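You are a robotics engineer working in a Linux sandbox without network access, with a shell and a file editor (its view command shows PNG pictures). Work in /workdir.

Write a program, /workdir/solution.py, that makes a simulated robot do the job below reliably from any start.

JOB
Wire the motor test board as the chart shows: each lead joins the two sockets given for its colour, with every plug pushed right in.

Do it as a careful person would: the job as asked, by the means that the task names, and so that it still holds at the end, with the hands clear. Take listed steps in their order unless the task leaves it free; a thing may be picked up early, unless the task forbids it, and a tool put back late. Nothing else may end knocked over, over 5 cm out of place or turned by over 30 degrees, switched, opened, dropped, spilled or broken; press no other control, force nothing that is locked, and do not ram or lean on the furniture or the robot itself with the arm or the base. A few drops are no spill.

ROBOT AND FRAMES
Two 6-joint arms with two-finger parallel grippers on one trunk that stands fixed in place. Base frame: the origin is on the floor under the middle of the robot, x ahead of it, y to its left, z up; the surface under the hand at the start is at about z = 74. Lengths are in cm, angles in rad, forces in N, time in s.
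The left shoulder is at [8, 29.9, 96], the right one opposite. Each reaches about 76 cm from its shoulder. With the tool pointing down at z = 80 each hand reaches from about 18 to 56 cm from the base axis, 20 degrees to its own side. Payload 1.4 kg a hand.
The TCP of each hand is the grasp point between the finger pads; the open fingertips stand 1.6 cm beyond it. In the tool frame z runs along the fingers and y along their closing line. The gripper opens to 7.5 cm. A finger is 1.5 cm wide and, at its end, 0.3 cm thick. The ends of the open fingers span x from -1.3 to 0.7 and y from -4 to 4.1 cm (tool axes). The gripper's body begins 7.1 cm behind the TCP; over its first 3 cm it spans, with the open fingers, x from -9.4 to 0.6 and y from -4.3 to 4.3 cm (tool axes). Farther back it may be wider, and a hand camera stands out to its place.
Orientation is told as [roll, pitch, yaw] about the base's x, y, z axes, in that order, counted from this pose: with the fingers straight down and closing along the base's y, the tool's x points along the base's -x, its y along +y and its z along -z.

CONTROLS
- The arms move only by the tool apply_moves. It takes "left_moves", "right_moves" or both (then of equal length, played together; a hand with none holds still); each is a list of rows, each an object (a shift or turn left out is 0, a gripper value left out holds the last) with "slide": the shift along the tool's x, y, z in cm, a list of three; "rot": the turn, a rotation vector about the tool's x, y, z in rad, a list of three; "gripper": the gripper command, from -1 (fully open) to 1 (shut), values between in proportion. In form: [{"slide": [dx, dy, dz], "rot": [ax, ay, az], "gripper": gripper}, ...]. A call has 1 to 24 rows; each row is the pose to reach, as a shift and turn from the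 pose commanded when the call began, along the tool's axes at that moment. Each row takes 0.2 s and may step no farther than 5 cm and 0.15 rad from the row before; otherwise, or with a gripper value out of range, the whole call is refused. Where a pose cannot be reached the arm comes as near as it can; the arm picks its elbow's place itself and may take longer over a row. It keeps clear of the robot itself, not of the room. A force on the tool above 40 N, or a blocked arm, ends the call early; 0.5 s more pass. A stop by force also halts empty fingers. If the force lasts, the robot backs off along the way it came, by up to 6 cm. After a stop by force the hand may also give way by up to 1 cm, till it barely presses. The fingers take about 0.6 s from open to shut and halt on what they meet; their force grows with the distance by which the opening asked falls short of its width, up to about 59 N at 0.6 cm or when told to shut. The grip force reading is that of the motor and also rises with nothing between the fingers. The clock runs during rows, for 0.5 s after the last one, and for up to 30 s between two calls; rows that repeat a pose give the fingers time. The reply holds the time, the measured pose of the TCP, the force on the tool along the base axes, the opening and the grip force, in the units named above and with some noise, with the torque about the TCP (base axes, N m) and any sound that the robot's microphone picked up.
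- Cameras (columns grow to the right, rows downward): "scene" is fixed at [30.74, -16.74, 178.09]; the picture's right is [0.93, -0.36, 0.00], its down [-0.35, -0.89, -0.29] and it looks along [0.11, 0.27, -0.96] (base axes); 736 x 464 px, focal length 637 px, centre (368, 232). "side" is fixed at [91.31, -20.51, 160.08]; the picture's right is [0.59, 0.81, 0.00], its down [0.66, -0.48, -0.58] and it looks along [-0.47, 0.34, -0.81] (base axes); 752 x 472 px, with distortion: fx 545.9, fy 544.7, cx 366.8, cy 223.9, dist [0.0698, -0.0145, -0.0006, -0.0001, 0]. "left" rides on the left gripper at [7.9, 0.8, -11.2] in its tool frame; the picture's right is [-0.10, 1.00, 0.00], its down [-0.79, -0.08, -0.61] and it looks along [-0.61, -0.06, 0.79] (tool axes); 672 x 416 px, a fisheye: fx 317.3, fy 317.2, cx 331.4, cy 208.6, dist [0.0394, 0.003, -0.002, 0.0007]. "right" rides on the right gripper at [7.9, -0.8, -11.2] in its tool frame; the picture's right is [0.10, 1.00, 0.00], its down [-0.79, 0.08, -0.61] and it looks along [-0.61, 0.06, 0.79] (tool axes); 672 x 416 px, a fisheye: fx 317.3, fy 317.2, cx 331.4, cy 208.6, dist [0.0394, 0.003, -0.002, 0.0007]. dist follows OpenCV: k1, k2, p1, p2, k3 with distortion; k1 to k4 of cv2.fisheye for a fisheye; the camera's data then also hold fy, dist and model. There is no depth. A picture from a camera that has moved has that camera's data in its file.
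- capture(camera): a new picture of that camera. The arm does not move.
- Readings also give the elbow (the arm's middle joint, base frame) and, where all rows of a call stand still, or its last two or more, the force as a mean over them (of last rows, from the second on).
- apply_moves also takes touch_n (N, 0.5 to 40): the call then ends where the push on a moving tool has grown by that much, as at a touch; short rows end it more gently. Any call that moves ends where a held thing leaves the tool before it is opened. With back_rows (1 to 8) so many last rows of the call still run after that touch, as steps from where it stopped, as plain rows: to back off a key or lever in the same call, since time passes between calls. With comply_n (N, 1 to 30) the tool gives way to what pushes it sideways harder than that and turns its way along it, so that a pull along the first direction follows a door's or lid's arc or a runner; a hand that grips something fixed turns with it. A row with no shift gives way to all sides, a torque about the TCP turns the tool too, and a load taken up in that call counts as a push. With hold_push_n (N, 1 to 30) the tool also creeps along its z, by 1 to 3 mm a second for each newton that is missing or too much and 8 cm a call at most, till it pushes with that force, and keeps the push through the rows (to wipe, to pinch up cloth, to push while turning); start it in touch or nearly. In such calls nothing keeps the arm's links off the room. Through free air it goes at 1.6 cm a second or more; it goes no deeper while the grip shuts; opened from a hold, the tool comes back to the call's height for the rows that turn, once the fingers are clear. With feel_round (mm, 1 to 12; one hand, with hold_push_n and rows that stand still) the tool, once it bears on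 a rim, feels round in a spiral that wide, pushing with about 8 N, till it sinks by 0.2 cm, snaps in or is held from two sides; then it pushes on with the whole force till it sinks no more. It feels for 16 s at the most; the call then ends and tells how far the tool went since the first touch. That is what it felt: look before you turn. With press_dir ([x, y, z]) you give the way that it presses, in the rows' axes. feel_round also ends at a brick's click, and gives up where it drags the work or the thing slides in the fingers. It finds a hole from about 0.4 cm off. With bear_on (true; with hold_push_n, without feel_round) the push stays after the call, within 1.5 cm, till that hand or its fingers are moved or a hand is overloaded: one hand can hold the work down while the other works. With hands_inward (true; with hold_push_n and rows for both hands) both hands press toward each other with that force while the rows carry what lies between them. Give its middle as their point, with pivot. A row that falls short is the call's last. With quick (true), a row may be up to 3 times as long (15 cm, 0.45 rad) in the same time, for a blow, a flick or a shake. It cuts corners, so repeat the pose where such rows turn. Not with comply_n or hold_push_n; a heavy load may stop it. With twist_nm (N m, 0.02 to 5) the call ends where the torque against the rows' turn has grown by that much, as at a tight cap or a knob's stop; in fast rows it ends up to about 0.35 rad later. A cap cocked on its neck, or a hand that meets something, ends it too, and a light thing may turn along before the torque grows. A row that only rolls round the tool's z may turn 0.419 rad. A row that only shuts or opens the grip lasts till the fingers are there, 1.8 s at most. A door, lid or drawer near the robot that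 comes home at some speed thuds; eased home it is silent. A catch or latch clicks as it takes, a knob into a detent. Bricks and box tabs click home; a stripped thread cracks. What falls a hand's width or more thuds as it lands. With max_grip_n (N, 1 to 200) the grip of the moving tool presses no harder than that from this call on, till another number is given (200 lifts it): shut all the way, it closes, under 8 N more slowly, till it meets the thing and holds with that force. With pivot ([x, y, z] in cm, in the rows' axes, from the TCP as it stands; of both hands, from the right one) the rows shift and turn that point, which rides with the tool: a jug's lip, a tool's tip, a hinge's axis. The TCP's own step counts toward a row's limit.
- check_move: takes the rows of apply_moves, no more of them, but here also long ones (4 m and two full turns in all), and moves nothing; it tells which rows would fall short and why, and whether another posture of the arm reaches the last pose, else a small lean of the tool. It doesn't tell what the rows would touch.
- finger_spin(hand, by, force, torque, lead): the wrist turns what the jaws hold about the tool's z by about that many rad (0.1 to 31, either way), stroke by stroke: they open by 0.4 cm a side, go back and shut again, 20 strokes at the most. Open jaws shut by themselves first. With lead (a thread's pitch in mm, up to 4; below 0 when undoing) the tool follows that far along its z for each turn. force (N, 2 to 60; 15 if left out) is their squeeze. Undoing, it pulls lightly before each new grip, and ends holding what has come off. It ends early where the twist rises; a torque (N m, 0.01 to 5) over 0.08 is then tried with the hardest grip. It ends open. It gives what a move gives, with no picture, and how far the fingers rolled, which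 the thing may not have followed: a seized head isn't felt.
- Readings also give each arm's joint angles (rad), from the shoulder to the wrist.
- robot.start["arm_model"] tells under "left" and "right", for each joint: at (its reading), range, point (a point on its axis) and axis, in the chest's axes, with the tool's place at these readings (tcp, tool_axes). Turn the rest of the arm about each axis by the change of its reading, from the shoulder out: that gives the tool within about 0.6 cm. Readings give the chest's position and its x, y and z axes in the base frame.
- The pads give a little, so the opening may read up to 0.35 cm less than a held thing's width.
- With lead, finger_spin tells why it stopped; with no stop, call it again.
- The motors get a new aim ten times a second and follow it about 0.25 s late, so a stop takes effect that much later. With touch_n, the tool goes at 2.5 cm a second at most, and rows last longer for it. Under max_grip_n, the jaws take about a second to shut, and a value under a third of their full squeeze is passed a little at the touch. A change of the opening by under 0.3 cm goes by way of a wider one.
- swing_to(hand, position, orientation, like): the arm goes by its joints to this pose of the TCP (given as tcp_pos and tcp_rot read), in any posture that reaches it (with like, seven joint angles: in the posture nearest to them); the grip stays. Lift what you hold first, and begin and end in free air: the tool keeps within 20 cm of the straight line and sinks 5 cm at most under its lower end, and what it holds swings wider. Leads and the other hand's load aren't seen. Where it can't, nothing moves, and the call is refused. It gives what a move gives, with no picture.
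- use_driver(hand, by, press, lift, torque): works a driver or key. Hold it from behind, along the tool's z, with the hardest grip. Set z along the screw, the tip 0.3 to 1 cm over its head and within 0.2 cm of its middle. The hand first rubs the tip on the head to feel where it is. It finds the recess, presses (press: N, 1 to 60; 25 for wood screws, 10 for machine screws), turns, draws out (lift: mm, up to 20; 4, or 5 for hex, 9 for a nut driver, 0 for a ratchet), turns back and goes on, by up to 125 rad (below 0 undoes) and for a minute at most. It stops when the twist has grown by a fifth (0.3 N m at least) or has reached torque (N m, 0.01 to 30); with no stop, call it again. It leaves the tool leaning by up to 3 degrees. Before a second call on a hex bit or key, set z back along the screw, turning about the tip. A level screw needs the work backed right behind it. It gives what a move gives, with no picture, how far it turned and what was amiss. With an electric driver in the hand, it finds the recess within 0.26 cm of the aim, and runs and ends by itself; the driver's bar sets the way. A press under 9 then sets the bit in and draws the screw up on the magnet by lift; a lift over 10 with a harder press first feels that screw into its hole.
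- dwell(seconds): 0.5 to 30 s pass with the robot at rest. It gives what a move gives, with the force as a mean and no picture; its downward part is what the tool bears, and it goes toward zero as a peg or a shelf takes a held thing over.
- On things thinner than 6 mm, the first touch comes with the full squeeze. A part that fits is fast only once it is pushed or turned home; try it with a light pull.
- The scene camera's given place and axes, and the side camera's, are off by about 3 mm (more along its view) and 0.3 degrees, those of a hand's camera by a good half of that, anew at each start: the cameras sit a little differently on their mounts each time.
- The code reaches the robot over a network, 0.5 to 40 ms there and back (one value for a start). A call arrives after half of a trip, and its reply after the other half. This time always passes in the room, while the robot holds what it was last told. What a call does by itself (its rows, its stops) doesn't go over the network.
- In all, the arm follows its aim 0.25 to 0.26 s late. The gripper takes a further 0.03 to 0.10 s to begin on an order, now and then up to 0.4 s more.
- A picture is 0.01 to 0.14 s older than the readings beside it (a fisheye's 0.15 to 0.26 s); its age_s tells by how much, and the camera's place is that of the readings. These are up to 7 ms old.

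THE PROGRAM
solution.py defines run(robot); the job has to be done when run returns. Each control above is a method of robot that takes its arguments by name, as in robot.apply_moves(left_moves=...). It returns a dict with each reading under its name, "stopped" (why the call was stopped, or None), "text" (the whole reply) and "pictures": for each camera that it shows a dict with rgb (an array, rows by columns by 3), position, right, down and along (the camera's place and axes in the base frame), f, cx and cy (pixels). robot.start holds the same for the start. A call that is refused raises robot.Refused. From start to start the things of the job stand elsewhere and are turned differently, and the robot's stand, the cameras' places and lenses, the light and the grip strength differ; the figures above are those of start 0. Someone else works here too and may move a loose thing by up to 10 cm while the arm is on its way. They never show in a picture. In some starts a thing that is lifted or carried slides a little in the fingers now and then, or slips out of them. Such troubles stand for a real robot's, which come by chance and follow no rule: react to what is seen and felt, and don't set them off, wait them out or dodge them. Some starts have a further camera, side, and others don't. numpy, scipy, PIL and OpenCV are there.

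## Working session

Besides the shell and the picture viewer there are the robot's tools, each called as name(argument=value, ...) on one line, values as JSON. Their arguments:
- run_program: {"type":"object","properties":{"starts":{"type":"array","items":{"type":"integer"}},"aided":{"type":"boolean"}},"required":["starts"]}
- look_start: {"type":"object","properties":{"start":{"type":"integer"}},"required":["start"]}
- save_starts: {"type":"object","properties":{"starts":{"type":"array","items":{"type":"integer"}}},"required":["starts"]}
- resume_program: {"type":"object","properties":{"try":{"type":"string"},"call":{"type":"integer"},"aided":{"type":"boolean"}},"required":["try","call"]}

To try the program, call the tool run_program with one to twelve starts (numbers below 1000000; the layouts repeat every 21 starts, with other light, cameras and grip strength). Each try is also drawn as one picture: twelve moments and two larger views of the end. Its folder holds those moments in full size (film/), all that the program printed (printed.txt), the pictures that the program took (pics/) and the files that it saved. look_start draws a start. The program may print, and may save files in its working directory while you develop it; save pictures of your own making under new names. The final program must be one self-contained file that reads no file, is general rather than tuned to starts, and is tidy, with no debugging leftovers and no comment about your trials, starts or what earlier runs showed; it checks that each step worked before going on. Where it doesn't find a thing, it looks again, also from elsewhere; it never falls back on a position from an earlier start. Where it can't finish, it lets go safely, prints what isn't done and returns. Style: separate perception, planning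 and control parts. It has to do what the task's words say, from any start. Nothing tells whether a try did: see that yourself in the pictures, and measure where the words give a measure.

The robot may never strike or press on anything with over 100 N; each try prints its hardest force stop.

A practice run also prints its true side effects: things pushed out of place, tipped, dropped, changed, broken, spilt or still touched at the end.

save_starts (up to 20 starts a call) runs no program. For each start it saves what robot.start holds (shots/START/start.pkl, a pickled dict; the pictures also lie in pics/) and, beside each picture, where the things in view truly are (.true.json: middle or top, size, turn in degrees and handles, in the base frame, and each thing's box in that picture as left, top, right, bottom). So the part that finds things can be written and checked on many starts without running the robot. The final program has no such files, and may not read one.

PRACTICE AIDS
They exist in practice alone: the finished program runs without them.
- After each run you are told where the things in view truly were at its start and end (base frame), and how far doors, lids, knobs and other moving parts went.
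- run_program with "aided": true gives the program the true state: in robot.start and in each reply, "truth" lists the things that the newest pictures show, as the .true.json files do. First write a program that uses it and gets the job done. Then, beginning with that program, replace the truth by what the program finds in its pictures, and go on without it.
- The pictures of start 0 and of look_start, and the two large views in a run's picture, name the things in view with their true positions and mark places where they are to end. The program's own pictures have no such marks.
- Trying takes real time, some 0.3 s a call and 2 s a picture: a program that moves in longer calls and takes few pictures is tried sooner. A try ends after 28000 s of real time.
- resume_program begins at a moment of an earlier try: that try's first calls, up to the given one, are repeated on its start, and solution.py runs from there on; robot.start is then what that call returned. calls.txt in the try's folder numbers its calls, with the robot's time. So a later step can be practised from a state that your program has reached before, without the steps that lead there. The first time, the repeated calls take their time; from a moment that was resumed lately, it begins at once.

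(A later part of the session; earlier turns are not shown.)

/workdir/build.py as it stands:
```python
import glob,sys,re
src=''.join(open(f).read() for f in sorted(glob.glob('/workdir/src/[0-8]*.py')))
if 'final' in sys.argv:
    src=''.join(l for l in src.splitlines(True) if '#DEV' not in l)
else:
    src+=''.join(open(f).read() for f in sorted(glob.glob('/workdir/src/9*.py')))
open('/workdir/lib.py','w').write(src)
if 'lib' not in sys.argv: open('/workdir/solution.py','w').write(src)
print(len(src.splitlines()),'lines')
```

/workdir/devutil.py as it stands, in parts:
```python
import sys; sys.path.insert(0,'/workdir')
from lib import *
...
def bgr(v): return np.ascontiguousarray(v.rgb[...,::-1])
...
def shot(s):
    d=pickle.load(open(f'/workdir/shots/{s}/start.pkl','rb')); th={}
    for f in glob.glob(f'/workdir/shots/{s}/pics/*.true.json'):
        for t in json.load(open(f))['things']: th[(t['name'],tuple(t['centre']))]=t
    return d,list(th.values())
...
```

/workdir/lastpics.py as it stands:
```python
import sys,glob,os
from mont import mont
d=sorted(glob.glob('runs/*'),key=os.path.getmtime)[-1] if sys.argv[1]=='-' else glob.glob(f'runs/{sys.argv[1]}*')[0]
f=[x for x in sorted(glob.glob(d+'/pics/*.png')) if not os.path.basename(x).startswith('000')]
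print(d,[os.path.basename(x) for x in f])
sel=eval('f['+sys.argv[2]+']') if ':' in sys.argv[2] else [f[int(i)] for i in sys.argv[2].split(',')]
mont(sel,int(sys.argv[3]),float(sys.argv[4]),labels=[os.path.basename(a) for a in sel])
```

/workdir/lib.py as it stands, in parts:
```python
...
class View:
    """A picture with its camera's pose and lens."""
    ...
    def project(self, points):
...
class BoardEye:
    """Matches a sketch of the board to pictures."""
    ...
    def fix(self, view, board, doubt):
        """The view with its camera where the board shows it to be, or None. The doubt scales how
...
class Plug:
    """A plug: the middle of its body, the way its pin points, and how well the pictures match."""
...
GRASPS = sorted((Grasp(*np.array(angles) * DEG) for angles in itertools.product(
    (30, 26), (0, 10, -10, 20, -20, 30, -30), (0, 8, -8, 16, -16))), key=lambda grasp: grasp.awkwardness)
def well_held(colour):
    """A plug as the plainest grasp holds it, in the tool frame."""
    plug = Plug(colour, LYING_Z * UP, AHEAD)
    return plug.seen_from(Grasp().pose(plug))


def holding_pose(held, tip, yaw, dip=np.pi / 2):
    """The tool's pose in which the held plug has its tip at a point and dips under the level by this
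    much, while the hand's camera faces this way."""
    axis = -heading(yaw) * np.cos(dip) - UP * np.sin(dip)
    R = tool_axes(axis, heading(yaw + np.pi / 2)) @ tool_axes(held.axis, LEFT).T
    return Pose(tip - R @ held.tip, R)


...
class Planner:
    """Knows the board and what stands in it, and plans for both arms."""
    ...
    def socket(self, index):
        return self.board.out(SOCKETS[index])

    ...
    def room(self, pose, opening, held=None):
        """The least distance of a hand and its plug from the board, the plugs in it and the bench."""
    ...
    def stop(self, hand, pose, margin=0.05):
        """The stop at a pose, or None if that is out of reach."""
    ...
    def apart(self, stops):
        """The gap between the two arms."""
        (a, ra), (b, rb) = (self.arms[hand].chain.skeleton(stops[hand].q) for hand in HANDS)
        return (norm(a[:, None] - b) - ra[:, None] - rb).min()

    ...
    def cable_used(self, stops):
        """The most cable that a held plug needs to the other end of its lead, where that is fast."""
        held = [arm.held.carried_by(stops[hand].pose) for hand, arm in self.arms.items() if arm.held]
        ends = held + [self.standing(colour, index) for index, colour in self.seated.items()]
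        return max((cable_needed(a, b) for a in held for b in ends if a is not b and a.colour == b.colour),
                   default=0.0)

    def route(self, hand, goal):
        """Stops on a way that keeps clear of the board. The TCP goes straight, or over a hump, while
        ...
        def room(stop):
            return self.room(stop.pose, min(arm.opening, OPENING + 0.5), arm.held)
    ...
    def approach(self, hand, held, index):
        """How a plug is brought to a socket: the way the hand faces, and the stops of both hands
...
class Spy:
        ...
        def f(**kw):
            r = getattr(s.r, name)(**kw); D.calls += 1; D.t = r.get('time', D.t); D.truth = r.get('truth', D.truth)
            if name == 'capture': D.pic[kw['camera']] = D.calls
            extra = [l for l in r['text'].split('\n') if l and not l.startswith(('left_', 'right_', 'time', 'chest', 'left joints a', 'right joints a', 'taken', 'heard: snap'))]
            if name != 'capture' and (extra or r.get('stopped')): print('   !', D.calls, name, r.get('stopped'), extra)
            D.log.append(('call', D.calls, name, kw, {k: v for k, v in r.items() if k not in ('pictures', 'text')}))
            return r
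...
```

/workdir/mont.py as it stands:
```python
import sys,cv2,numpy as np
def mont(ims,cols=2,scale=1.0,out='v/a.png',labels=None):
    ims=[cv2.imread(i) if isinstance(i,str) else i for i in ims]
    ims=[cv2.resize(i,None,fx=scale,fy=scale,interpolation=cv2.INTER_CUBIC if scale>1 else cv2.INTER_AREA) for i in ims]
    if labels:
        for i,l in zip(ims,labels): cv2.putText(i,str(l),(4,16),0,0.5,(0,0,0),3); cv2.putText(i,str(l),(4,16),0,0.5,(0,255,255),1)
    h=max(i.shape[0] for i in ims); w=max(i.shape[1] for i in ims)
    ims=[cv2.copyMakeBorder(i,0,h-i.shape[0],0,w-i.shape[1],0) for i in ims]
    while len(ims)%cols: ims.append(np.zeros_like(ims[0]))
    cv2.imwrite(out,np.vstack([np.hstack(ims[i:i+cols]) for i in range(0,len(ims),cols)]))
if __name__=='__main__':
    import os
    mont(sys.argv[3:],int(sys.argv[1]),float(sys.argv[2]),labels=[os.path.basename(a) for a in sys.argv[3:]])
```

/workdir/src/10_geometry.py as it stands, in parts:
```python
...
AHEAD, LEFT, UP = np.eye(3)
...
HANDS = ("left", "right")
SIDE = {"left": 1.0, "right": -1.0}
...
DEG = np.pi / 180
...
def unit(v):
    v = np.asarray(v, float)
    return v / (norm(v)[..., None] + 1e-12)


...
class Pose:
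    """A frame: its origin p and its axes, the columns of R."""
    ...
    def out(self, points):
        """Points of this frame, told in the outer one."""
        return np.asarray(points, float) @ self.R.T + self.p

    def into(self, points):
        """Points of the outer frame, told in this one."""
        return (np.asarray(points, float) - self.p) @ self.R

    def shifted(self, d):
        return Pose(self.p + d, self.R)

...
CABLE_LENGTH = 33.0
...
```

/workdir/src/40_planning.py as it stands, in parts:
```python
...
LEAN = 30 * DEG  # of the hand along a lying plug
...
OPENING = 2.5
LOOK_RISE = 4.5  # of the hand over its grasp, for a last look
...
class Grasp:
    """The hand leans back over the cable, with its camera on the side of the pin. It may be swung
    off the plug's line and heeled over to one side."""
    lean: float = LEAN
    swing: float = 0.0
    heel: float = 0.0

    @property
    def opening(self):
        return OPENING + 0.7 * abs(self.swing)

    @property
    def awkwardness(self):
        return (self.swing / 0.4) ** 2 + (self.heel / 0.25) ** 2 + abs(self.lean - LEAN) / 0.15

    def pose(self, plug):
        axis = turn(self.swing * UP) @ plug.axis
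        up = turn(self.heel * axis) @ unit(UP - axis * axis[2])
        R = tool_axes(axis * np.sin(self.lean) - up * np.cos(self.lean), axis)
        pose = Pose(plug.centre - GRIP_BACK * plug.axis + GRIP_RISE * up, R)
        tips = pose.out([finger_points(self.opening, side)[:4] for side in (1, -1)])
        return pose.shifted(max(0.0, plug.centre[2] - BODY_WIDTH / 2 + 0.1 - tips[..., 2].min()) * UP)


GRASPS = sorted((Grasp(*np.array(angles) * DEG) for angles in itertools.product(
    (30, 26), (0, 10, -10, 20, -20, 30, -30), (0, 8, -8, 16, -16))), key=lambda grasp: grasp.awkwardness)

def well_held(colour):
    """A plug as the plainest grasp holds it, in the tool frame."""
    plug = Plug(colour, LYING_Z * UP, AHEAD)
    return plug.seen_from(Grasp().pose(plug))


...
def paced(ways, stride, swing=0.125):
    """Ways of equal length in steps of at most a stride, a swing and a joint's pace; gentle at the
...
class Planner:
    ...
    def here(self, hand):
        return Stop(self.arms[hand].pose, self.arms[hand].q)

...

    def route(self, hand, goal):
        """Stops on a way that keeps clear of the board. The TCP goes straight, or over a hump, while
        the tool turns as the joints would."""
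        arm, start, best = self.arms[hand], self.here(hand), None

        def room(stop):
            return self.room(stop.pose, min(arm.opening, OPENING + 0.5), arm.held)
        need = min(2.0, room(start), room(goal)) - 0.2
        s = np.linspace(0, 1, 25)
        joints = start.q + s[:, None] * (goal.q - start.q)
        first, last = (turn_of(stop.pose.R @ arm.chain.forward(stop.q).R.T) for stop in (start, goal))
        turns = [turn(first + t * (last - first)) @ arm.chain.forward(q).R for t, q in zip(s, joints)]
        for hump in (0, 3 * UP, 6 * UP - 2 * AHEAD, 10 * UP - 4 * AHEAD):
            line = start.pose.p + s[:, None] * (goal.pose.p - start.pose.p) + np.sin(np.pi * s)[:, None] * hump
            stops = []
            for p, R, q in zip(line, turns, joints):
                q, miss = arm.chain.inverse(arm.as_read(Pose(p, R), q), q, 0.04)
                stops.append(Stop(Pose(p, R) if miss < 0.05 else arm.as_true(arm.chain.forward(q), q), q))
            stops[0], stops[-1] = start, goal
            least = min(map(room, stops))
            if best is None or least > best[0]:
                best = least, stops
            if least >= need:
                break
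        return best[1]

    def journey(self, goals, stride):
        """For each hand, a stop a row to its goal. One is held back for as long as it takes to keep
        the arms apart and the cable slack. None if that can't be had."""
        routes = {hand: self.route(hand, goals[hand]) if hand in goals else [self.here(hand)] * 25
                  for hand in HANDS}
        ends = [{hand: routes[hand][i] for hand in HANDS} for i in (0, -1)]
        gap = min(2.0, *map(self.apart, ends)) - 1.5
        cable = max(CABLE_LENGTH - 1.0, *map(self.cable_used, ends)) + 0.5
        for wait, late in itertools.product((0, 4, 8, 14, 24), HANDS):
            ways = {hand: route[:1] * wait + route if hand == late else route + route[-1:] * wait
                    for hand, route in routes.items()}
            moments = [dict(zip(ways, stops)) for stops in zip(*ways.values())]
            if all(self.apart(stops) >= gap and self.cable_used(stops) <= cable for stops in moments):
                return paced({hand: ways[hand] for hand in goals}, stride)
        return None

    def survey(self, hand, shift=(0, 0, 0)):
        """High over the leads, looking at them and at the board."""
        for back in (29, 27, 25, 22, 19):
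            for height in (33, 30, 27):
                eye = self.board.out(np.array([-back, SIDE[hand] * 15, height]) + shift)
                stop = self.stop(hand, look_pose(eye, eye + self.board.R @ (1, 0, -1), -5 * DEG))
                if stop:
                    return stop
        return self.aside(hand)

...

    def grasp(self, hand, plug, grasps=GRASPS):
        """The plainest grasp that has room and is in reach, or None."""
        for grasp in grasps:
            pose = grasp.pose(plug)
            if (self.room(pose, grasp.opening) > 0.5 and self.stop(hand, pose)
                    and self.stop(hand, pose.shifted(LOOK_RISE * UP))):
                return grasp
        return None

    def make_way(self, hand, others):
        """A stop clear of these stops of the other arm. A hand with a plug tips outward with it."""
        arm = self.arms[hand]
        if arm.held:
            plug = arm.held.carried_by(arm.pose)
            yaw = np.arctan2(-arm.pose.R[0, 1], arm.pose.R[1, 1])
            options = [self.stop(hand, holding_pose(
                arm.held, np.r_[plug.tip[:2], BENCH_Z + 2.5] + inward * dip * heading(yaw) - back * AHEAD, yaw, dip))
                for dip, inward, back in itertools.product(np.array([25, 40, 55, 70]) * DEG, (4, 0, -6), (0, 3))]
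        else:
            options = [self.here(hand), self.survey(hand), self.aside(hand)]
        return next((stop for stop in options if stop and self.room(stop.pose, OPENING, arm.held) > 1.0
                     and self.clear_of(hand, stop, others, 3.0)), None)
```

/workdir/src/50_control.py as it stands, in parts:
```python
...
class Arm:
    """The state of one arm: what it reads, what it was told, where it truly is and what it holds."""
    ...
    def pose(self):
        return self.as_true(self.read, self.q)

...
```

```bash
cd /workdir; cat > /tmp/t12.py <<'E'
import sys; sys.path.insert(0,'/workdir')
from devutil import *
d,th=shot(0); arms={h:Arm(h,d) for h in HANDS}; P=Planner(arms,Pose([54.5,11.5,78],np.eye(3)))
def put(P,goals):
    for h,s in goals.items(): a=P.arms[h]; a.q=s.q; a.read=s.pose
for a in arms.values(): a.opening=2.5; a.held=well_held('green')
ap=P.approach('left',arms['left'].held,5); put(P,ap[1]); put(P,{'left':P.stop('left',holding_pose(arms['left'].held,P.socket(5)+[-7,0,1.4],ap[0]))})
arms['left'].held=None; P.seated[5]='green'
ap=P.approach('right',arms['right'].held,8)
r={h:P.route(h,ap[1][h]) for h in HANDS}
for i in range(0,25,2):
    st={h:r[h][i] for h in HANDS}; print(i,round(P.apart(st),1),round(P.cable_used(st),1),[P.board.into(st[h].pose.p).round(1) for h in HANDS],st['left'].q,st['right'].q)
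for x in (-5.5,-6,-6.5):
  for ax in (0,.12):
    p=Plug('g',P.board.out([x,-20,-3.4]),unit([ax,-1,0]))
    print(x,ax,[(np.degrees([g.lean,g.swing,g.heel]).round().tolist(),round(P.room(g.pose(p),g.opening),2),P.stop('right',g.pose(p)) is not None) for g in sorted(GRASPS,key=lambda g:-P.room(g.pose(p),g.opening))[:4]])
E
python3 /tmp/t12.py
```

```text
0 2.0 19.6 [array([-8.1, -2.1,  5.2]), array([ -9. , -11.5,  12.5])] [ 0.63   0.453  2.275 -0.537  2.107  0.35 ] [ 0.498  0.83   1.002  1.165  0.862 -1.351]
2 0.9 19.1 [array([-8.2, -2.6,  5.9]), array([ -9. , -11.9,  12.1])] [ 0.618  0.423  2.197 -0.355  2.006  0.203] [ 0.521  0.775  1.093  1.061  0.972 -1.199]
4 0.1 18.7 [array([-8.3, -3. ,  6.5]), array([ -8.9, -12.4,  11.8])] [ 0.605  0.412  2.109 -0.183  1.904  0.057] [ 0.544  0.721  1.189  0.953  1.083 -1.047]
6 -1.2 18.3 [array([-8.3, -3.5,  7.1]), array([ -8.8, -12.9,  11.4])] [ 0.593  0.415  2.015 -0.02   1.802 -0.089] [ 0.566  0.669  1.287  0.842  1.194 -0.897]
8 -2.6 18.0 [array([-8.4, -4. ,  7.7]), array([ -8.7, -13.3,  11. ])] [ 0.579  0.43   1.918  0.135  1.7   -0.235] [ 0.586  0.621  1.387  0.727  1.306 -0.749]
10 -3.9 17.9 [array([-8.5, -4.5,  8.3]), array([ -8.6, -13.8,  10.6])] [ 0.565  0.454  1.817  0.282  1.596 -0.382] [ 0.606  0.577  1.486  0.609  1.417 -0.602]
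12 -4.9 18.0 [array([-8.6, -4.9,  8.9]), array([ -8.6, -14.3,  10.2])] [ 0.549  0.485  1.716  0.423  1.491 -0.53 ] [ 0.624  0.536  1.586  0.488  1.527 -0.456]
14 -5.2 18.2 [array([-8.6, -5.4,  9.5]), array([ -8.5, -14.7,   9.8])] [ 0.532  0.521  1.613  0.559  1.385 -0.678] [ 0.64   0.5    1.684  0.362  1.636 -0.311]
16 -4.4 18.5 [array([-8.7, -5.9, 10.1]), array([ -8.4, -15.2,   9.4])] [ 0.513  0.563  1.51   0.691  1.279 -0.829] [ 0.656  0.47   1.782  0.232  1.745 -0.167]
18 -3.0 19.1 [array([-8.8, -6.3, 10.7]), array([ -8.3, -15.7,   9. ])] [ 0.493  0.609  1.407  0.819  1.172 -0.98 ] [ 0.671  0.446  1.877  0.096  1.853 -0.023]
20 -1.3 19.8 [array([-8.9, -6.8, 11.3]), array([ -8.3, -16.2,   8.6])] [ 0.471  0.659  1.306  0.944  1.065 -1.134] [ 0.685  0.431  1.969 -0.046  1.96   0.121]
22 0.5 20.6 [array([-9. , -7.3, 11.9]), array([ -8.2, -16.6,   8.2])] [ 0.448  0.712  1.206  1.065  0.959 -1.29 ] [ 0.699  0.427  2.056 -0.195  2.067  0.264]
24 2.2 21.5 [array([-9. , -7.7, 12.5]), array([ -8.1, -17.1,   7.8])] [ 0.425  0.766  1.113  1.181  0.854 -1.447] [ 0.714  0.437  2.136 -0.351  2.173  0.408]
-5.5 0 [([26.0, 30.0, 16.0], np.float64(-0.19), True), ([26.0, 10.0, 16.0], np.float64(-0.21), True), ([26.0, -10.0, 16.0], np.float64(-0.21), False), ([30.0, 10.0, 16.0], np.float64(-0.21), True)]
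-5.5 0.12 [([26.0, 30.0, 16.0], np.float64(-0.14), True), ([30.0, 30.0, 16.0], np.float64(-0.14), True), ([26.0, 20.0, 16.0], np.float64(-0.18), True), ([30.0, 20.0, 16.0], np.float64(-0.18), True)]
-6 0 [([26.0, 30.0, 16.0], np.float64(0.06), True), ([26.0, 10.0, 16.0], np.float64(0.03), True), ([26.0, 20.0, 16.0], np.float64(0.02), True), ([30.0, 30.0, 16.0], np.float64(0.01), True)]
-6 0.12 [([26.0, 30.0, 16.0], np.float64(0.25), True), ([30.0, 30.0, 16.0], np.float64(0.19), True), ([26.0, 0.0, 16.0], np.float64(0.17), True), ([26.0, 20.0, 16.0], np.float64(0.17), True)]
-6.5 0 [([26.0, 10.0, 16.0], np.float64(0.53), True), ([30.0, 10.0, 16.0], np.float64(0.51), True), ([30.0, 20.0, 16.0], np.float64(0.48), True), ([30.0, 30.0, 16.0], np.float64(0.45), True)]
-6.5 0.12 [([26.0, 0.0, 16.0], np.float64(0.67), True), ([30.0, 0.0, 16.0], np.float64(0.66), True), ([30.0, 0.0, 8.0], np.float64(0.63), True), ([26.0, 0.0, 8.0], np.float64(0.63), True)]
```

```bash
cd /workdir; cat > /tmp/t13.py <<'E'
import sys; sys.path.insert(0,'/workdir')
from devutil import *
d,th=shot(9)
print({t['name'] for t in th})
for t in th:
    if 'board' in t['name'] or 'green' in t['name']: print(t)
be=BoardEye(); ims=[]
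for s,b in ((9,(49.5,1.5)),(10,(54.5,11.5))):
    d,th=shot(s); B=Pose([*b,78],np.eye(3))
    for c in HANDS+('scene',):
        v=View(d['pictures'][c]); f=be.fix(v,B,3)
        if f is None: continue
        im=cv2.resize(bgr(v),None,fx=3,fy=3,interpolation=cv2.INTER_CUBIC)
        for (x,z),col in (((-4.3,-2.8),(0,0,255)),((-4.3,-4),(0,255,255)),((-3,0),(0,255,0))):
            for u in f.project(B.out([[x,y,z] for y in np.linspace(-24.7,24.7,25)])): cv2.circle(im,tuple(((u+.5)*3-.5).astype(int).tolist()),1,col,-1)
        u=(f.project(B.out([-4,20 if c=='left' else -20,-3]))*3).astype(int); x0,y0=max(0,u[0]-250),max(0,u[1]-150); ims.append(im[y0:y0+300,x0:x0+500])
mont(ims,3,1.0)
E
python3 /tmp/t13.py
```

```text
{'black plug', 'red plug', 'black test lead', 'blue test lead', 'yellow test lead', 'green test lead', 'blue plug', 'yellow plug', 'toggle switch', 'green plug', 'red test lead'}
{'name': 'green test lead', 'centre': [43.2, 0.2, 74.3], 'corners': [[43.0, 16.7, 74.6], [43.1, -16.3, 74.6], [43.1, -16.3, 74.6], [43.0, 16.7, 74.6]], 'top_z': 74.6, 'box': [73, 123, 287, 159]}
{'name': 'green plug', 'centre': [43.0, 19.2, 74.6], 'size': [1.2, 1.2, 5.4], 'yaw': -62.0, 'tilt': 90, 'foot_top_z': [74.0, 75.2], 'box': [287, 115, 337, 130]}
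{'name': 'green plug', 'centre': [43.1, -18.8, 74.6], 'size': [1.2, 1.2, 5.4], 'yaw': -92.0, 'tilt': 90, 'foot_top_z': [74.0, 75.2], 'box': [52, 153, 75, 167]}
```

View /workdir/v/a.png

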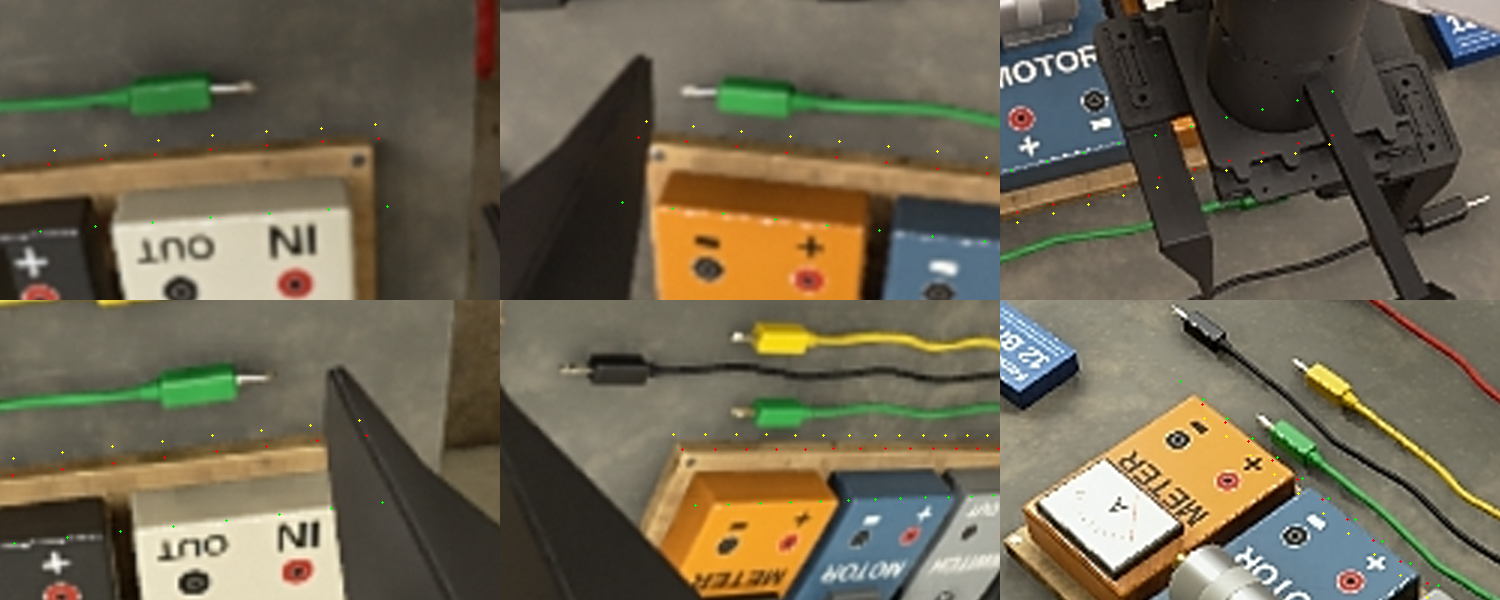

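```bash
cd /workdir; cat > ed.py <<'E'
def sub(path, old, new):
    path='/workdir/src/'+path
    s=open(path).read(); assert s.count(old)==1, (path, s.count(old), old); open(path,'w').write(s.replace(old,new))
def between(path, a, b, new):
    path='/workdir/src/'+path
    s=open(path).read(); i=s.index(a); j=s.index(b,i+1) if b else len(s); open(path,'w').write(s[:i]+new+s[j:])
E
python3 - <<'E'
from ed import *
f='40_planning.py'
between(f,'    lean: float = LEAN','    def pose(self, plug):','''    lean: float = LEAN
    swing: float = 0.0
    heel: float = 0.0
    narrow: bool = False

    @property
    def opening(self):
        return OPENING - 0.5 * self.narrow + 0.7 * abs(self.swing)

    @property
    def awkwardness(self):
        return (self.swing / 0.4) ** 2 + (self.heel / 0.25) ** 2 + abs(self.lean - LEAN) / 0.15 + 0.6 * self.narrow

''')
between(f,'GRASPS = sorted','def well_held','''GRASPS = [Grasp(*np.array(angles) * DEG, narrow) for *angles, narrow in itertools.product(
    (30, 26), (0, 10, -10, 20, -20, 30, -30), (0, 8, -8, 16, -16), (False, True))]


''')
between(f,'    def grasp(self, hand','    def make_way','''    def grasp(self, hand, plug, grasps=GRASPS):
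        """The plainest grasp that has room and is in reach, or None."""
        options = []
        for grasp in grasps:
            pose = grasp.pose(plug)
            room = self.room(pose, grasp.opening)
            if room > -0.1:
                options.append((grasp.awkwardness + 5 * max(0, 0.6 - room), grasp, pose))
        for _, grasp, pose in sorted(options, key=lambda option: option[0]):
            if self.stop(hand, pose) and self.stop(hand, pose.shifted(LOOK_RISE * UP)):
                return grasp
        return None

''')
sub(f,'def route(self, hand, goal):','def route(self, hand, goal, bulge):')
sub(f,'''over a hump, while
        the tool turns as the joints would."""''','''over a hump, while
        the tool turns as the joints would; the way may bulge to the hand's own side."""''')
sub(f,"            line = start.pose.p + s[:, None] * (goal.pose.p - start.pose.p) + np.sin(np.pi * s)[:, None] * hump\n",
"            line = (start.pose.p + s[:, None] * (goal.pose.p - start.pose.p)\n                    + np.sin(np.pi * s)[:, None] * (hump + bulge * SIDE[hand] * LEFT))\n")
between(f,'    def journey(','    def survey','''    def journey(self, goals, stride):
        """For each hand, a stop a row to its goal. They go round or wait for each other, to keep the
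        arms apart and the cable slack. None if that can't be had."""
        starts = {hand: self.here(hand) for hand in HANDS}
        ends = (starts, {**starts, **goals})
        gap = min(2.0, *map(self.apart, ends)) - 1.0
        cable = max(CABLE_LENGTH - 1.0, *map(self.cable_used, ends)) + 0.5
        for bulge in (0, 2.5, 5, 8):
            routes = {hand: self.route(hand, goals[hand], bulge) if hand in goals else [starts[hand]] * 25
                      for hand in HANDS}
            for wait, late in ((0, None), *itertools.product((5, 12, 24), HANDS)):
                ways = {hand: route[:1] * wait + route if hand == late else route + route[-1:] * wait
                        for hand, route in routes.items()}
                moments = (dict(zip(ways, stops)) for stops in zip(*ways.values()))
                if all(self.apart(stops) >= gap and self.cable_used(stops) <= cable for stops in moments):
                    return paced({hand: ways[hand] for hand in goals}, stride)
        return None

''')
E
python3 build.py; python3 /tmp/t11.py
```

```text
1355 lines
0 (54.5, 11.5) 437 2s []
1 (49.5, 1.5) 432 2s []
2 (54.5, 1.5) 432 2s []
3 (54.5, -3.5) 451 2s ['green right [30.  0.  8.]', 'red left [ 30. -20.  -8.]']
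4 (49.5, 6.5) 448 2s ['green left [26.  0. -8.]']
5 (54.5, 1.5) 427 2s []
6 (49.5, -3.5) 432 2s []
7 (49.5, 6.5) 450 2s []
8 (44.5, 6.5) 429 2s []
9 (49.5, 1.5) 431 2s ['green left [ 30. -10.   0.]', 'green right [30. 10.  0.]']
10 (54.5, 11.5) 443 2s ['green right [30. 10.  8.]']
11 (44.5, 11.5) 423 2s ['green left [ 30. -10.   0.]']
12 (44.5, 11.5) 426 2s []
13 (44.5, -3.5) 430 2s []
14 (54.5, -3.5) 440 2s []
15 (54.5, -8.5) 454 3s ['yellow left [ 26. -10.  -8.]', 'yellow right [30. 10. -8.]', 'black left [ 26. -10.  -8.]']
16 (49.5, 11.5) 423 2s []
17 (54.5, 1.5) 432 2s []
18 (49.5, 6.5) 442 2s []
19 (49.5, 1.5) 431 2s []
20 (44.5, 11.5) 422 2s ['green right [30. 20.  8.]']
```

run_program(starts=[0], aided=true)

```text
start 0: the program ran to its end; ended at 75 s after 62 calls; force stops 0; side effects: rig green lead a is still touched; rig green lead b is still touched; picture: runs/013_start0/film.png
truly, at the start (base frame, cm): blue test lead middle [30.0, 13.4, 74.3]; blue plug middle [31.4, 32.3, 74.6], turned -92.0 degrees; blue plug middle [28.5, -5.6, 74.6], turned -152.0 degrees; red test lead middle [33.9, 7.3, 74.3]; red plug middle [33.6, 26.2, 74.6], turned -66.0 degrees; red plug middle [32.8, -11.7, 74.6], turned -111.0 degrees; black test lead middle [37.7, 16.9, 74.3]; black plug middle [35.5, 35.8, 74.6], turned -68.0 degrees; black plug middle [39.0, -2.0, 74.6], turned -84.0 degrees; yellow test lead middle [40.7, 6.6, 74.3]; yellow plug middle [41.3, 25.6, 74.6], turned -89.0 degrees; yellow plug middle [39.7, -12.4, 74.6], turned -101.0 degrees; green test lead middle [45.6, 3.8, 74.3]; green plug middle [45.5, 22.8, 74.6], turned -62.0 degrees; green plug middle [45.4, -15.2, 74.6], turned -92.0 degrees; brown mailer left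 front ear middle [32.3, -35.9, 74.1], turned to -0.0 degrees (shut 90.0, open 0.0)
truly, at the end (base frame, cm): blue test lead middle [30.0, 13.4, 74.3]; blue plug middle [31.4, 32.3, 74.6], turned -92.0 degrees; blue plug middle [28.5, -5.6, 74.6], turned -152.0 degrees; red test lead middle [33.9, 7.3, 74.3]; red plug middle [33.6, 26.2, 74.6], turned -66.0 degrees; red plug middle [32.8, -11.7, 74.6], turned -111.0 degrees; black test lead middle [37.7, 16.9, 74.3]; black plug middle [35.5, 35.8, 74.6], turned -68.0 degrees; black plug middle [39.0, -2.0, 74.6], turned -84.0 degrees; yellow test lead middle [40.7, 6.6, 74.3]; yellow plug middle [41.3, 25.6, 74.6], turned -89.0 degrees; yellow plug middle [39.7, -12.4, 74.6], turned -101.0 degrees; green test lead middle [53.7, 6.2, 92.1]; green plug middle [53.7, 9.9, 82.0], turned 180.0 degrees; green plug middle [45.3, 0.3, 89.3], turned 110.0 degrees; toggle switch middle [60.5, 11.5, 79.3], turned to -18.0 degrees (shut -18.0, open 18.0)
truly, parts that move: brown mailer left front ear turns from 90 (shut) to 0 (open) degrees: -0 at the start, -0 to -0 on the way, -0 at the end; brown mailer left inner wall turns from 90 (shut) to 0 (open) degrees: 0 at the start, 0 to 0 on the way, 0 at the end; toggle switch turns from -18 (shut) to 18 (open) degrees: -18 at the start, -18 to -18 on the way, -18 at the end
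1.6 -24.2  74.6]h6 s0.33 e[  3.  -22.2   0. ] | [28.1 37.  75. ]h85 s0.33 e[-7.3  1.6  0.3] | [23.6 30.9 74.7]h-67 s0.30 e[-11.8  -5.3   0.1]
[7 t12 r14] close green [45.9 22.2 74.7]h90 s0.87 e[ 0.4 -0.2  0.1] | [45.7 20.8 74.7]h-101 s0.33 e[ 0.1 -2.4  0.1]
[11 t17 r16] grasp angles=[30.  0.  0.] error=[-0.08  0.   -0.09  0.   -0.   -0.  ]
[13 t19 r20] held opening=1.11 centre=[0.16 0.   1.24] axis=[ 0.86 -0.    0.5 ]
[16 t23 r29] look right NOFIX
[16 t23 r29] close green [ 45.4 -16.1  74.7]h-90 s0.87 e[ 0.1 -0.1  0.1] | [ 45.2 -26.8  74.8]h7 s0.28 e[  0.3 -10.3   0.2]
[18 t26 r31] grasp angles=[30.  0.  0.] error=[-0.03 -0.02 -0.06  0.01  0.01 -0.  ]
[20 t28 r34] held opening=1.12 centre=[ 0.09 -0.    1.26] axis=[ 0.87 -0.    0.5 ]
[21 t28 r36] look right NOFIX
[24 t33 r47] inhand left s=0.53 parts=[0.73 0.46 0.72 0.56 0.94 0.1 ] dtip=[ 0.05 -0.23  0.08] tip=[ 2.88 -0.23  2.88] pitch=28.86 tilt=7.53 truth=(array([ 0.51, -0.67, -0.04]), 2)
[32 t41 r60] tip 5 est=[-0.01 -0.02  0.65] truth=([54.4, 9.9, 81.3], 6)
[34 t43 r63] tip 5 est=[ 0.01 -0.02  0.22] truth=([54.4, 9.9, 80.9], 7)
[35 t44 r64] push force=2 depth=0.07 heard= tip=[-0.28  0.02 -0.08]
[36 t46 r66] push force=4 depth=0.21 heard= tip=[-0.39 -0.01 -0.22]
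[37 t47 r68] push force=6 depth=0.33 heard= tip=[-0.45 -0.01 -0.33]
[44 t54 r84] tip 5 est=[0.34 0.02 0.74] truth=([54.7, 9.9, 81.4], 6)
[46 t56 r88] tip 5 est=[0.26 0.02 0.12] truth=([54.7, 10.0, 80.8], 6)
[47 t57 r90] push force=2 depth=0.08 heard= tip=[ 0.14  0.1  -0.08]
[48 t59 r91] push force=4 depth=0.18 heard= tip=[ 0.06  0.06 -0.18]
[49 t60 r94] push force=6 depth=0.26 heard= tip=[ 0.01  0.05 -0.26]
[56 t67 r105] tip 5 est=[-0.26 -0.02  0.79] truth=([54.1, 9.9, 81.5], 6)
[57 t68 r107] tip 5 est=[-0.25 -0.05  0.24] truth=([54.1, 9.8, 80.9], 6)
[58 t69 r109] push force=2 depth=0.03 heard= tip=[-0.4   0.06 -0.03]
[59 t71 r111] push force=4 depth=0.1 heard= tip=[-0.46  0.11 -0.11]
[60 t72 r113] push force=6 depth=0.23 heard= tip=[-0.54  0.12 -0.23]
Traceback (most recent call last):
  File "solution.py", line 1353, in run
    else: _run(spy)
          ~~~~^^^^^
  File "solution.py", line 1294, in run
    Job(robot).do()
    ~~~~~~~~~~~~~^^
  File "solution.py", line 1284, in do
    self.plug_in(hand, index)
    ~~~~~~~~~~~~^^^^^^^^^^^^^
  File "solution.py", line 1265, in plug_in
    raise Trouble(f"the {arm.held.colour} plug didn't go into {SOCKET_NAMES[index]}")
<run_path>.Trouble: the green plug didn't go into SWITCH OUT
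[62 t75 r118] end
```

```bash
cd /workdir; head -c 3500 runs/013_start0/printed.txt; ls runs/013_start0/pics/*.png | xargs -n1 basename | tr '\n' ' '; python3 lastpics.py 013 0:10 3 0.9
```

```text
[0 t0 r1] board board=[54.89 11.31 78.  ] support=[34, 34]
[2 t3 r3] checkpoint
[4 t6 r6] look left n=25 d=[ 0.5  -0.06 -0.12] a=[ 0.12 -1.94 -2.18]
[5 t6 r8] look right n=24 d=[ 0.61 -0.49 -0.23] a=[-0.57  0.91 -2.14]
[5 t6 r8] found red [ 33.2 -11.5  74.7]h-96 s0.88 e[ 0.4 -0.2  0.1] | [34.1 25.7 74.7]h92 s0.86 e[ 0.4 -0.1  0.1] | [37.6 40.2 74.6]h1 s0.52 e[ 4.4 14.   0. ]
[5 t6 r8] found yellow [ 40.1 -12.2  74.6]h-95 s0.83 e[ 0.4 -0.2  0. ] | [41.7 25.  74.7]h87 s0.83 e[ 0.4 -0.2  0.1]
[5 t6 r9] found green [45.9 22.1 74.6]h89 s0.84 e[ 0.4 -0.3  0. ] | [ 45.7 -15.   74.7]h-90 s0.84 e[ 0.3 -0.2  0. ] | [ 45.3 -13.9  75.4]h-91 s0.47 e[-0.1  0.9  0.8]
[5 t6 r9] found blue [31.9 31.7 74.6]h85 s0.83 e[ 0.5 -0.2  0. ] | [28.9 -5.3 74.6]h-95 s0.75 e[ 0.4 -0.1  0. ] | [31.7 30.8 75.1]h86 s0.47 e[ 0.3 -1.1  0.6]
[5 t6 r9] found black [36.  35.2 74.6]h101 s0.61 e[ 0.4 -0.2  0. ] | [39.4 -1.7 74.6]h-85 s0.57 e[ 0.4 -0.1  0. ] | [ 41.6 -24.2  74.6]h6 s0.33 e[  3.  -22.2   0. ] | [28.1 37.  75. ]h85 s0.33 e[-7.3  1.6  0.3] | [23.6 30.9 74.7]h-67 s0.30 e[-11.8  -5.3   0.1]
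[7 t12 r14] close green [45.9 22.2 74.7]h90 s0.87 e[ 0.4 -0.2  0.1] | [45.7 20.8 74.7]h-101 s0.33 e[ 0.1 -2.4  0.1]
[11 t17 r16] grasp angles=[30.  0.  0.] error=[-0.08  0.   -0.09  0.   -0.   -0.  ]
[13 t19 r20] held opening=1.11 centre=[0.16 0.   1.24] axis=[ 0.86 -0.    0.5 ]
[16 t23 r29] look right NOFIX
[16 t23 r29] close green [ 45.4 -16.1  74.7]h-90 s0.87 e[ 0.1 -0.1  0.1] | [ 45.2 -26.8  74.8]h7 s0.28 e[  0.3 -10.3   0.2]
[18 t26 r31] grasp angles=[30.  0.  0.] error=[-0.03 -0.02 -0.06  0.01  0.01 -0.  ]
[20 t28 r34] held opening=1.12 centre=[ 0.09 -0.    1.26] axis=[ 0.87 -0.    0.5 ]
[21 t28 r36] look right NOFIX
[24 t33 r47] inhand left s=0.53 parts=[0.73 0.46 0.72 0.56 0.94 0.1 ] dtip=[ 0.05 -0.23  0.08] tip=[ 2.88 -0.23  2.88] pitch=28.86 tilt=7.53 truth=(array([ 0.51, -0.67, -0.04]), 2)
[32 t41 r60] tip 5 est=[-0.01 -0.02  0.65] truth=([54.4, 9.9, 81.3], 6)
[34 t43 r63] tip 5 est=[ 0.01 -0.02  0.22] truth=([54.4, 9.9, 80.9], 7)
[35 t44 r64] push force=2 depth=0.07 heard= tip=[-0.28  0.02 -0.08]
[36 t46 r66] push force=4 depth=0.21 heard= tip=[-0.39 -0.01 -0.22]
[37 t47 r68] push force=6 depth=0.33 heard= tip=[-0.45 -0.01 -0.33]
[44 t54 r84] tip 5 est=[0.34 0.02 0.74] truth=([54.7, 9.9, 81.4], 6)
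[46 t56 r88] tip 5 est=[0.26 0.02 0.12] truth=([54.7, 10.0, 80.8], 6)
[47 t57 r90] push force=2 depth=0.08 heard= tip=[ 0.14  0.1  -0.08]
[48 t59 r91] push force=4 depth=0.18 heard= tip=[ 0.06  0.06 -0.18]
[49 t60 r94] push force=6 depth=0.26 heard= tip=[ 0.01  0.05 -0.26]
[56 t67 r105] tip 5 est=[-0.26 -0.02  0.79] truth=([54.1, 9.9, 81.5], 6)
[57 t68 r107] tip 5 est=[-0.25 -0.05  0.24] truth=([54.1, 9.8, 80.9], 6)
[58 t69 r109] push force=2 depth=0.03 heard= tip=[-0.4   0.06 -0.03]
[59 t71 r111] push force=4 depth=0.1 heard= tip=[-0.46  0.11 -0.11]
[60 t72 r113] push force=6 depth=0.23 heard= tip=[-0.54  0.12 -0.23]
Traceback (most recent call last):
  File "solution.py", line 1353, in run
    else: _run(spy)
          ~~~~^^^^^
  File "solution.py", line 1294, in run
    Job(robot).do()
    ~~~~~~~~~~~~~^^
  File "solution.py", line 1284, in do
    self.plug_in(hand, index)
    ~~~~~~~~~~~~^^^^^^^^^^^^^
  File "solution.py", line 1265, in plug_in
    raise Trouble(f"the {arm.held.colour} plug didn't go into {SOCKET_NAMES[index]}")
<run_path>.Trouble: the green plug didn't go into SWITCH OUT
[62 t75 r118] end
000_left.png 000_right.png 000_scene.png 000_side.png 005_left.png 006_right.png 009_left.png 017_left.png 020_right.png 026_right.png 028_left.png 029_right.png 032_left.png 039_left.png 049_left.png 053_left.png 064_left.png 067_left.png runs/013_start0 ['005_left.png', '006_right.png', '009_left.png', '017_left.png', '020_right.png', '026_right.png', '028_left.png', '029_right.png', '032_left.png', '039_left.png', '049_left.png', '053_left.png', '064_left.png', '067_left.png']
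```

View /workdir/v/a.png

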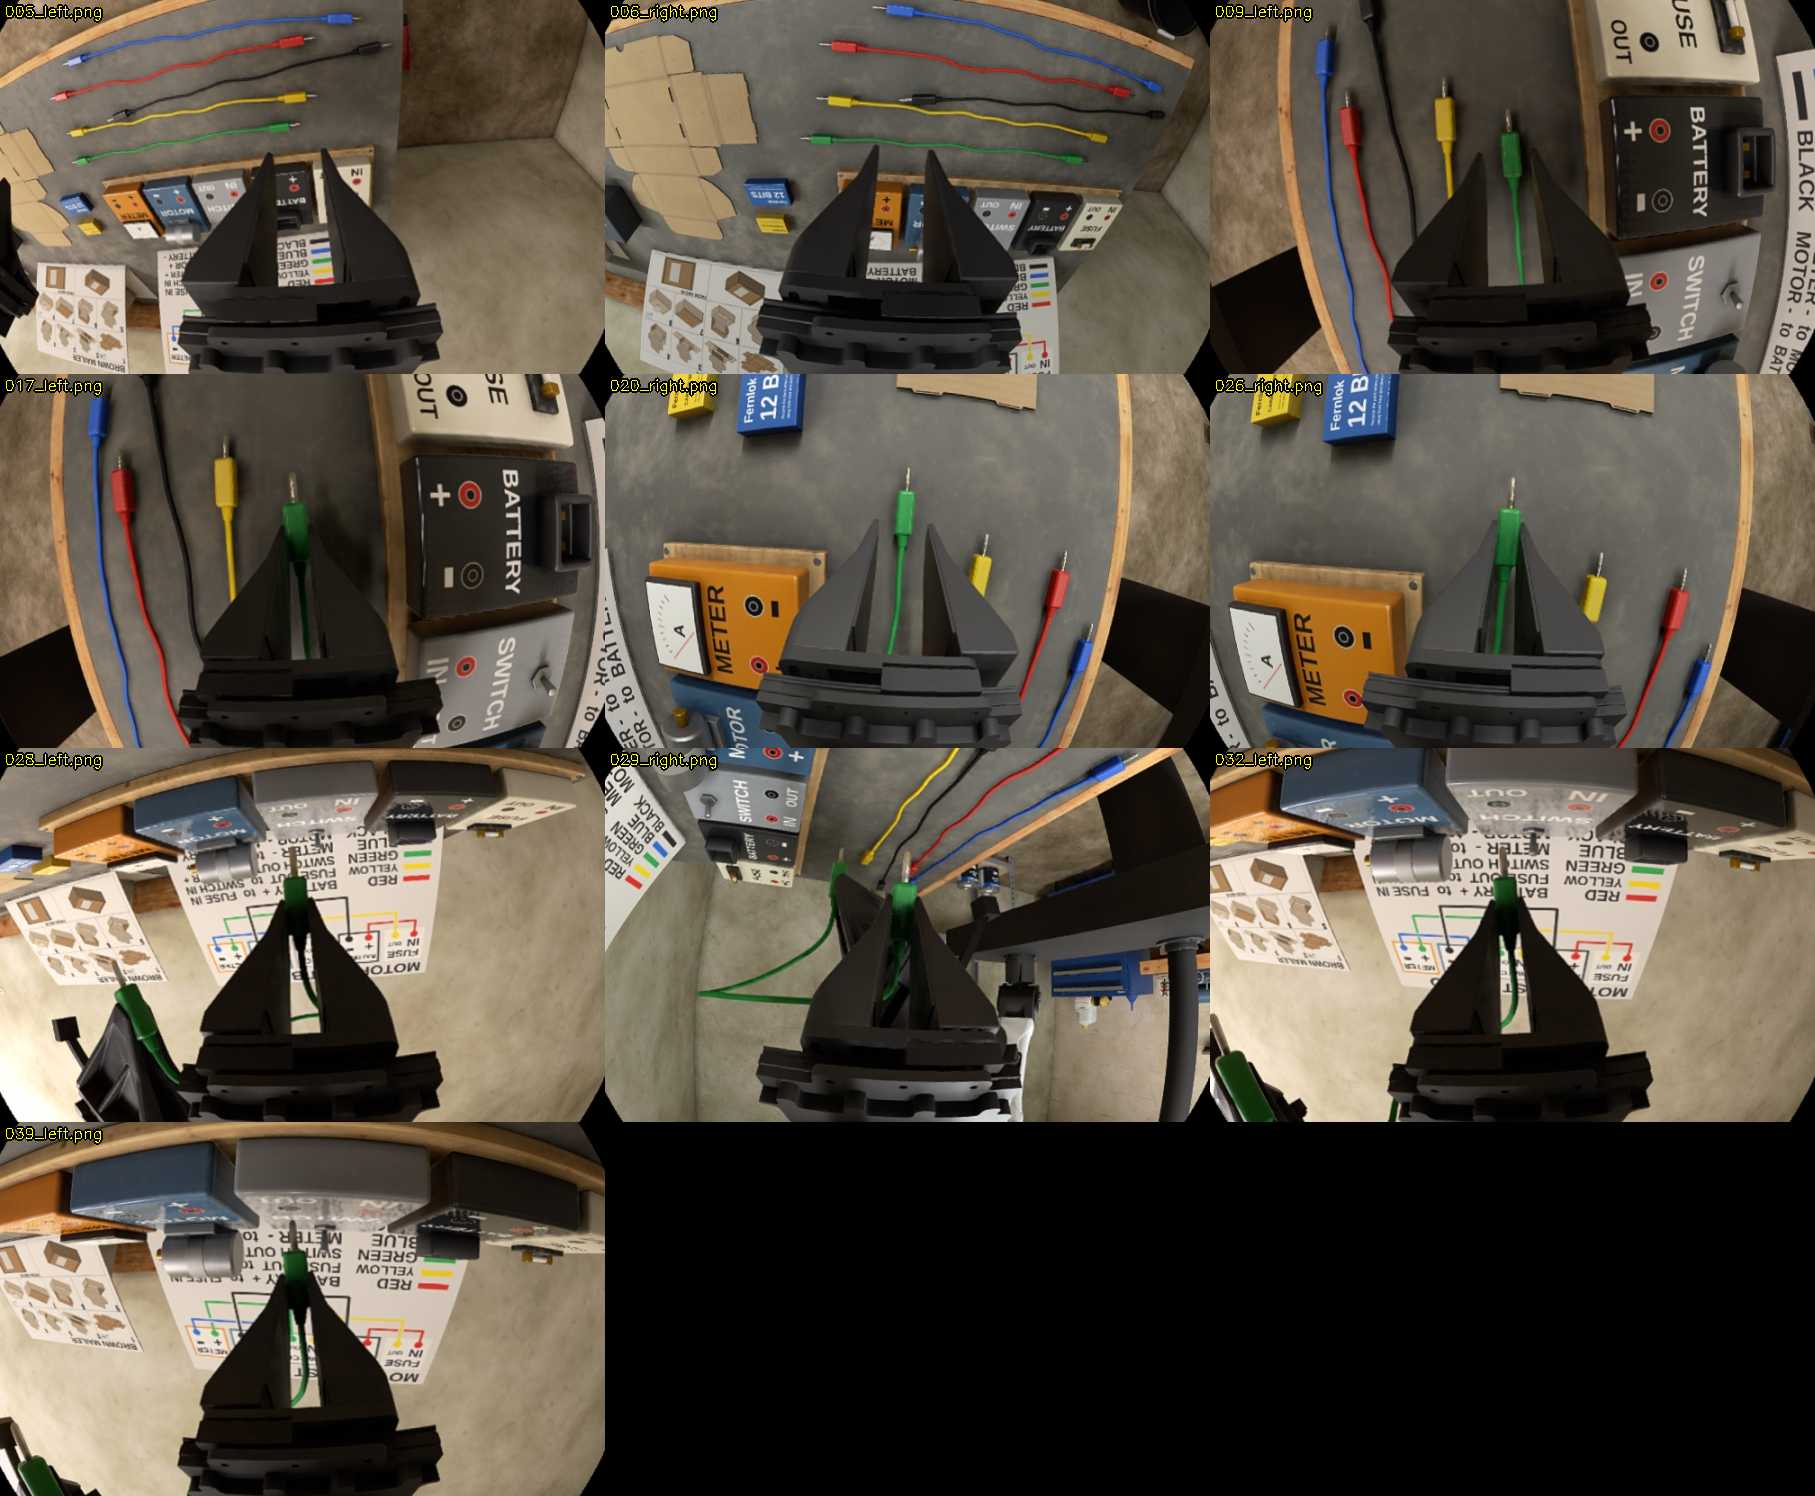

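```bash
cd /workdir; head -30 runs/013_start0/calls.txt | cut -c1-100; python3 - <<'E'
from devutil import *
d='runs/013_start0/pics/'
def crop(f,u,v,w=50,h=70,k=5): 
    im=cv2.imread(d+f)[v-h:v+h,u-w:u+w]; return cv2.resize(im,None,fx=k,fy=k,interpolation=cv2.INTER_CUBIC)
mont([crop('017_left.png',330,170),crop('026_right.png',332,170),crop('028_left.png',330,170),crop('029_right.png',262,150)],4,.9)
E
```

```text
1 2.1 s swing_to
2 2.8 s swing_to
3 6.2 s apply_moves
4 6.2 s capture
5 6.6 s capture
6 12.3 s apply_moves
7 12.3 s capture
8 13.8 s apply_moves
9 14.8 s apply_moves
10 15.9 s apply_moves
11 16.8 s apply_moves
12 17.9 s apply_moves
13 19.0 s apply_moves
14 19.0 s capture
15 23.3 s apply_moves
16 23.3 s capture
17 25.1 s apply_moves
18 26.2 s apply_moves
19 27.4 s apply_moves
20 28.5 s apply_moves
21 28.5 s capture
22 33.1 s apply_moves
23 33.1 s capture
24 33.5 s capture
25 35.6 s apply_moves
26 35.6 s capture
27 37.1 s apply_moves
28 38.0 s apply_moves
29 38.9 s apply_moves
30 39.8 s apply_moves
```

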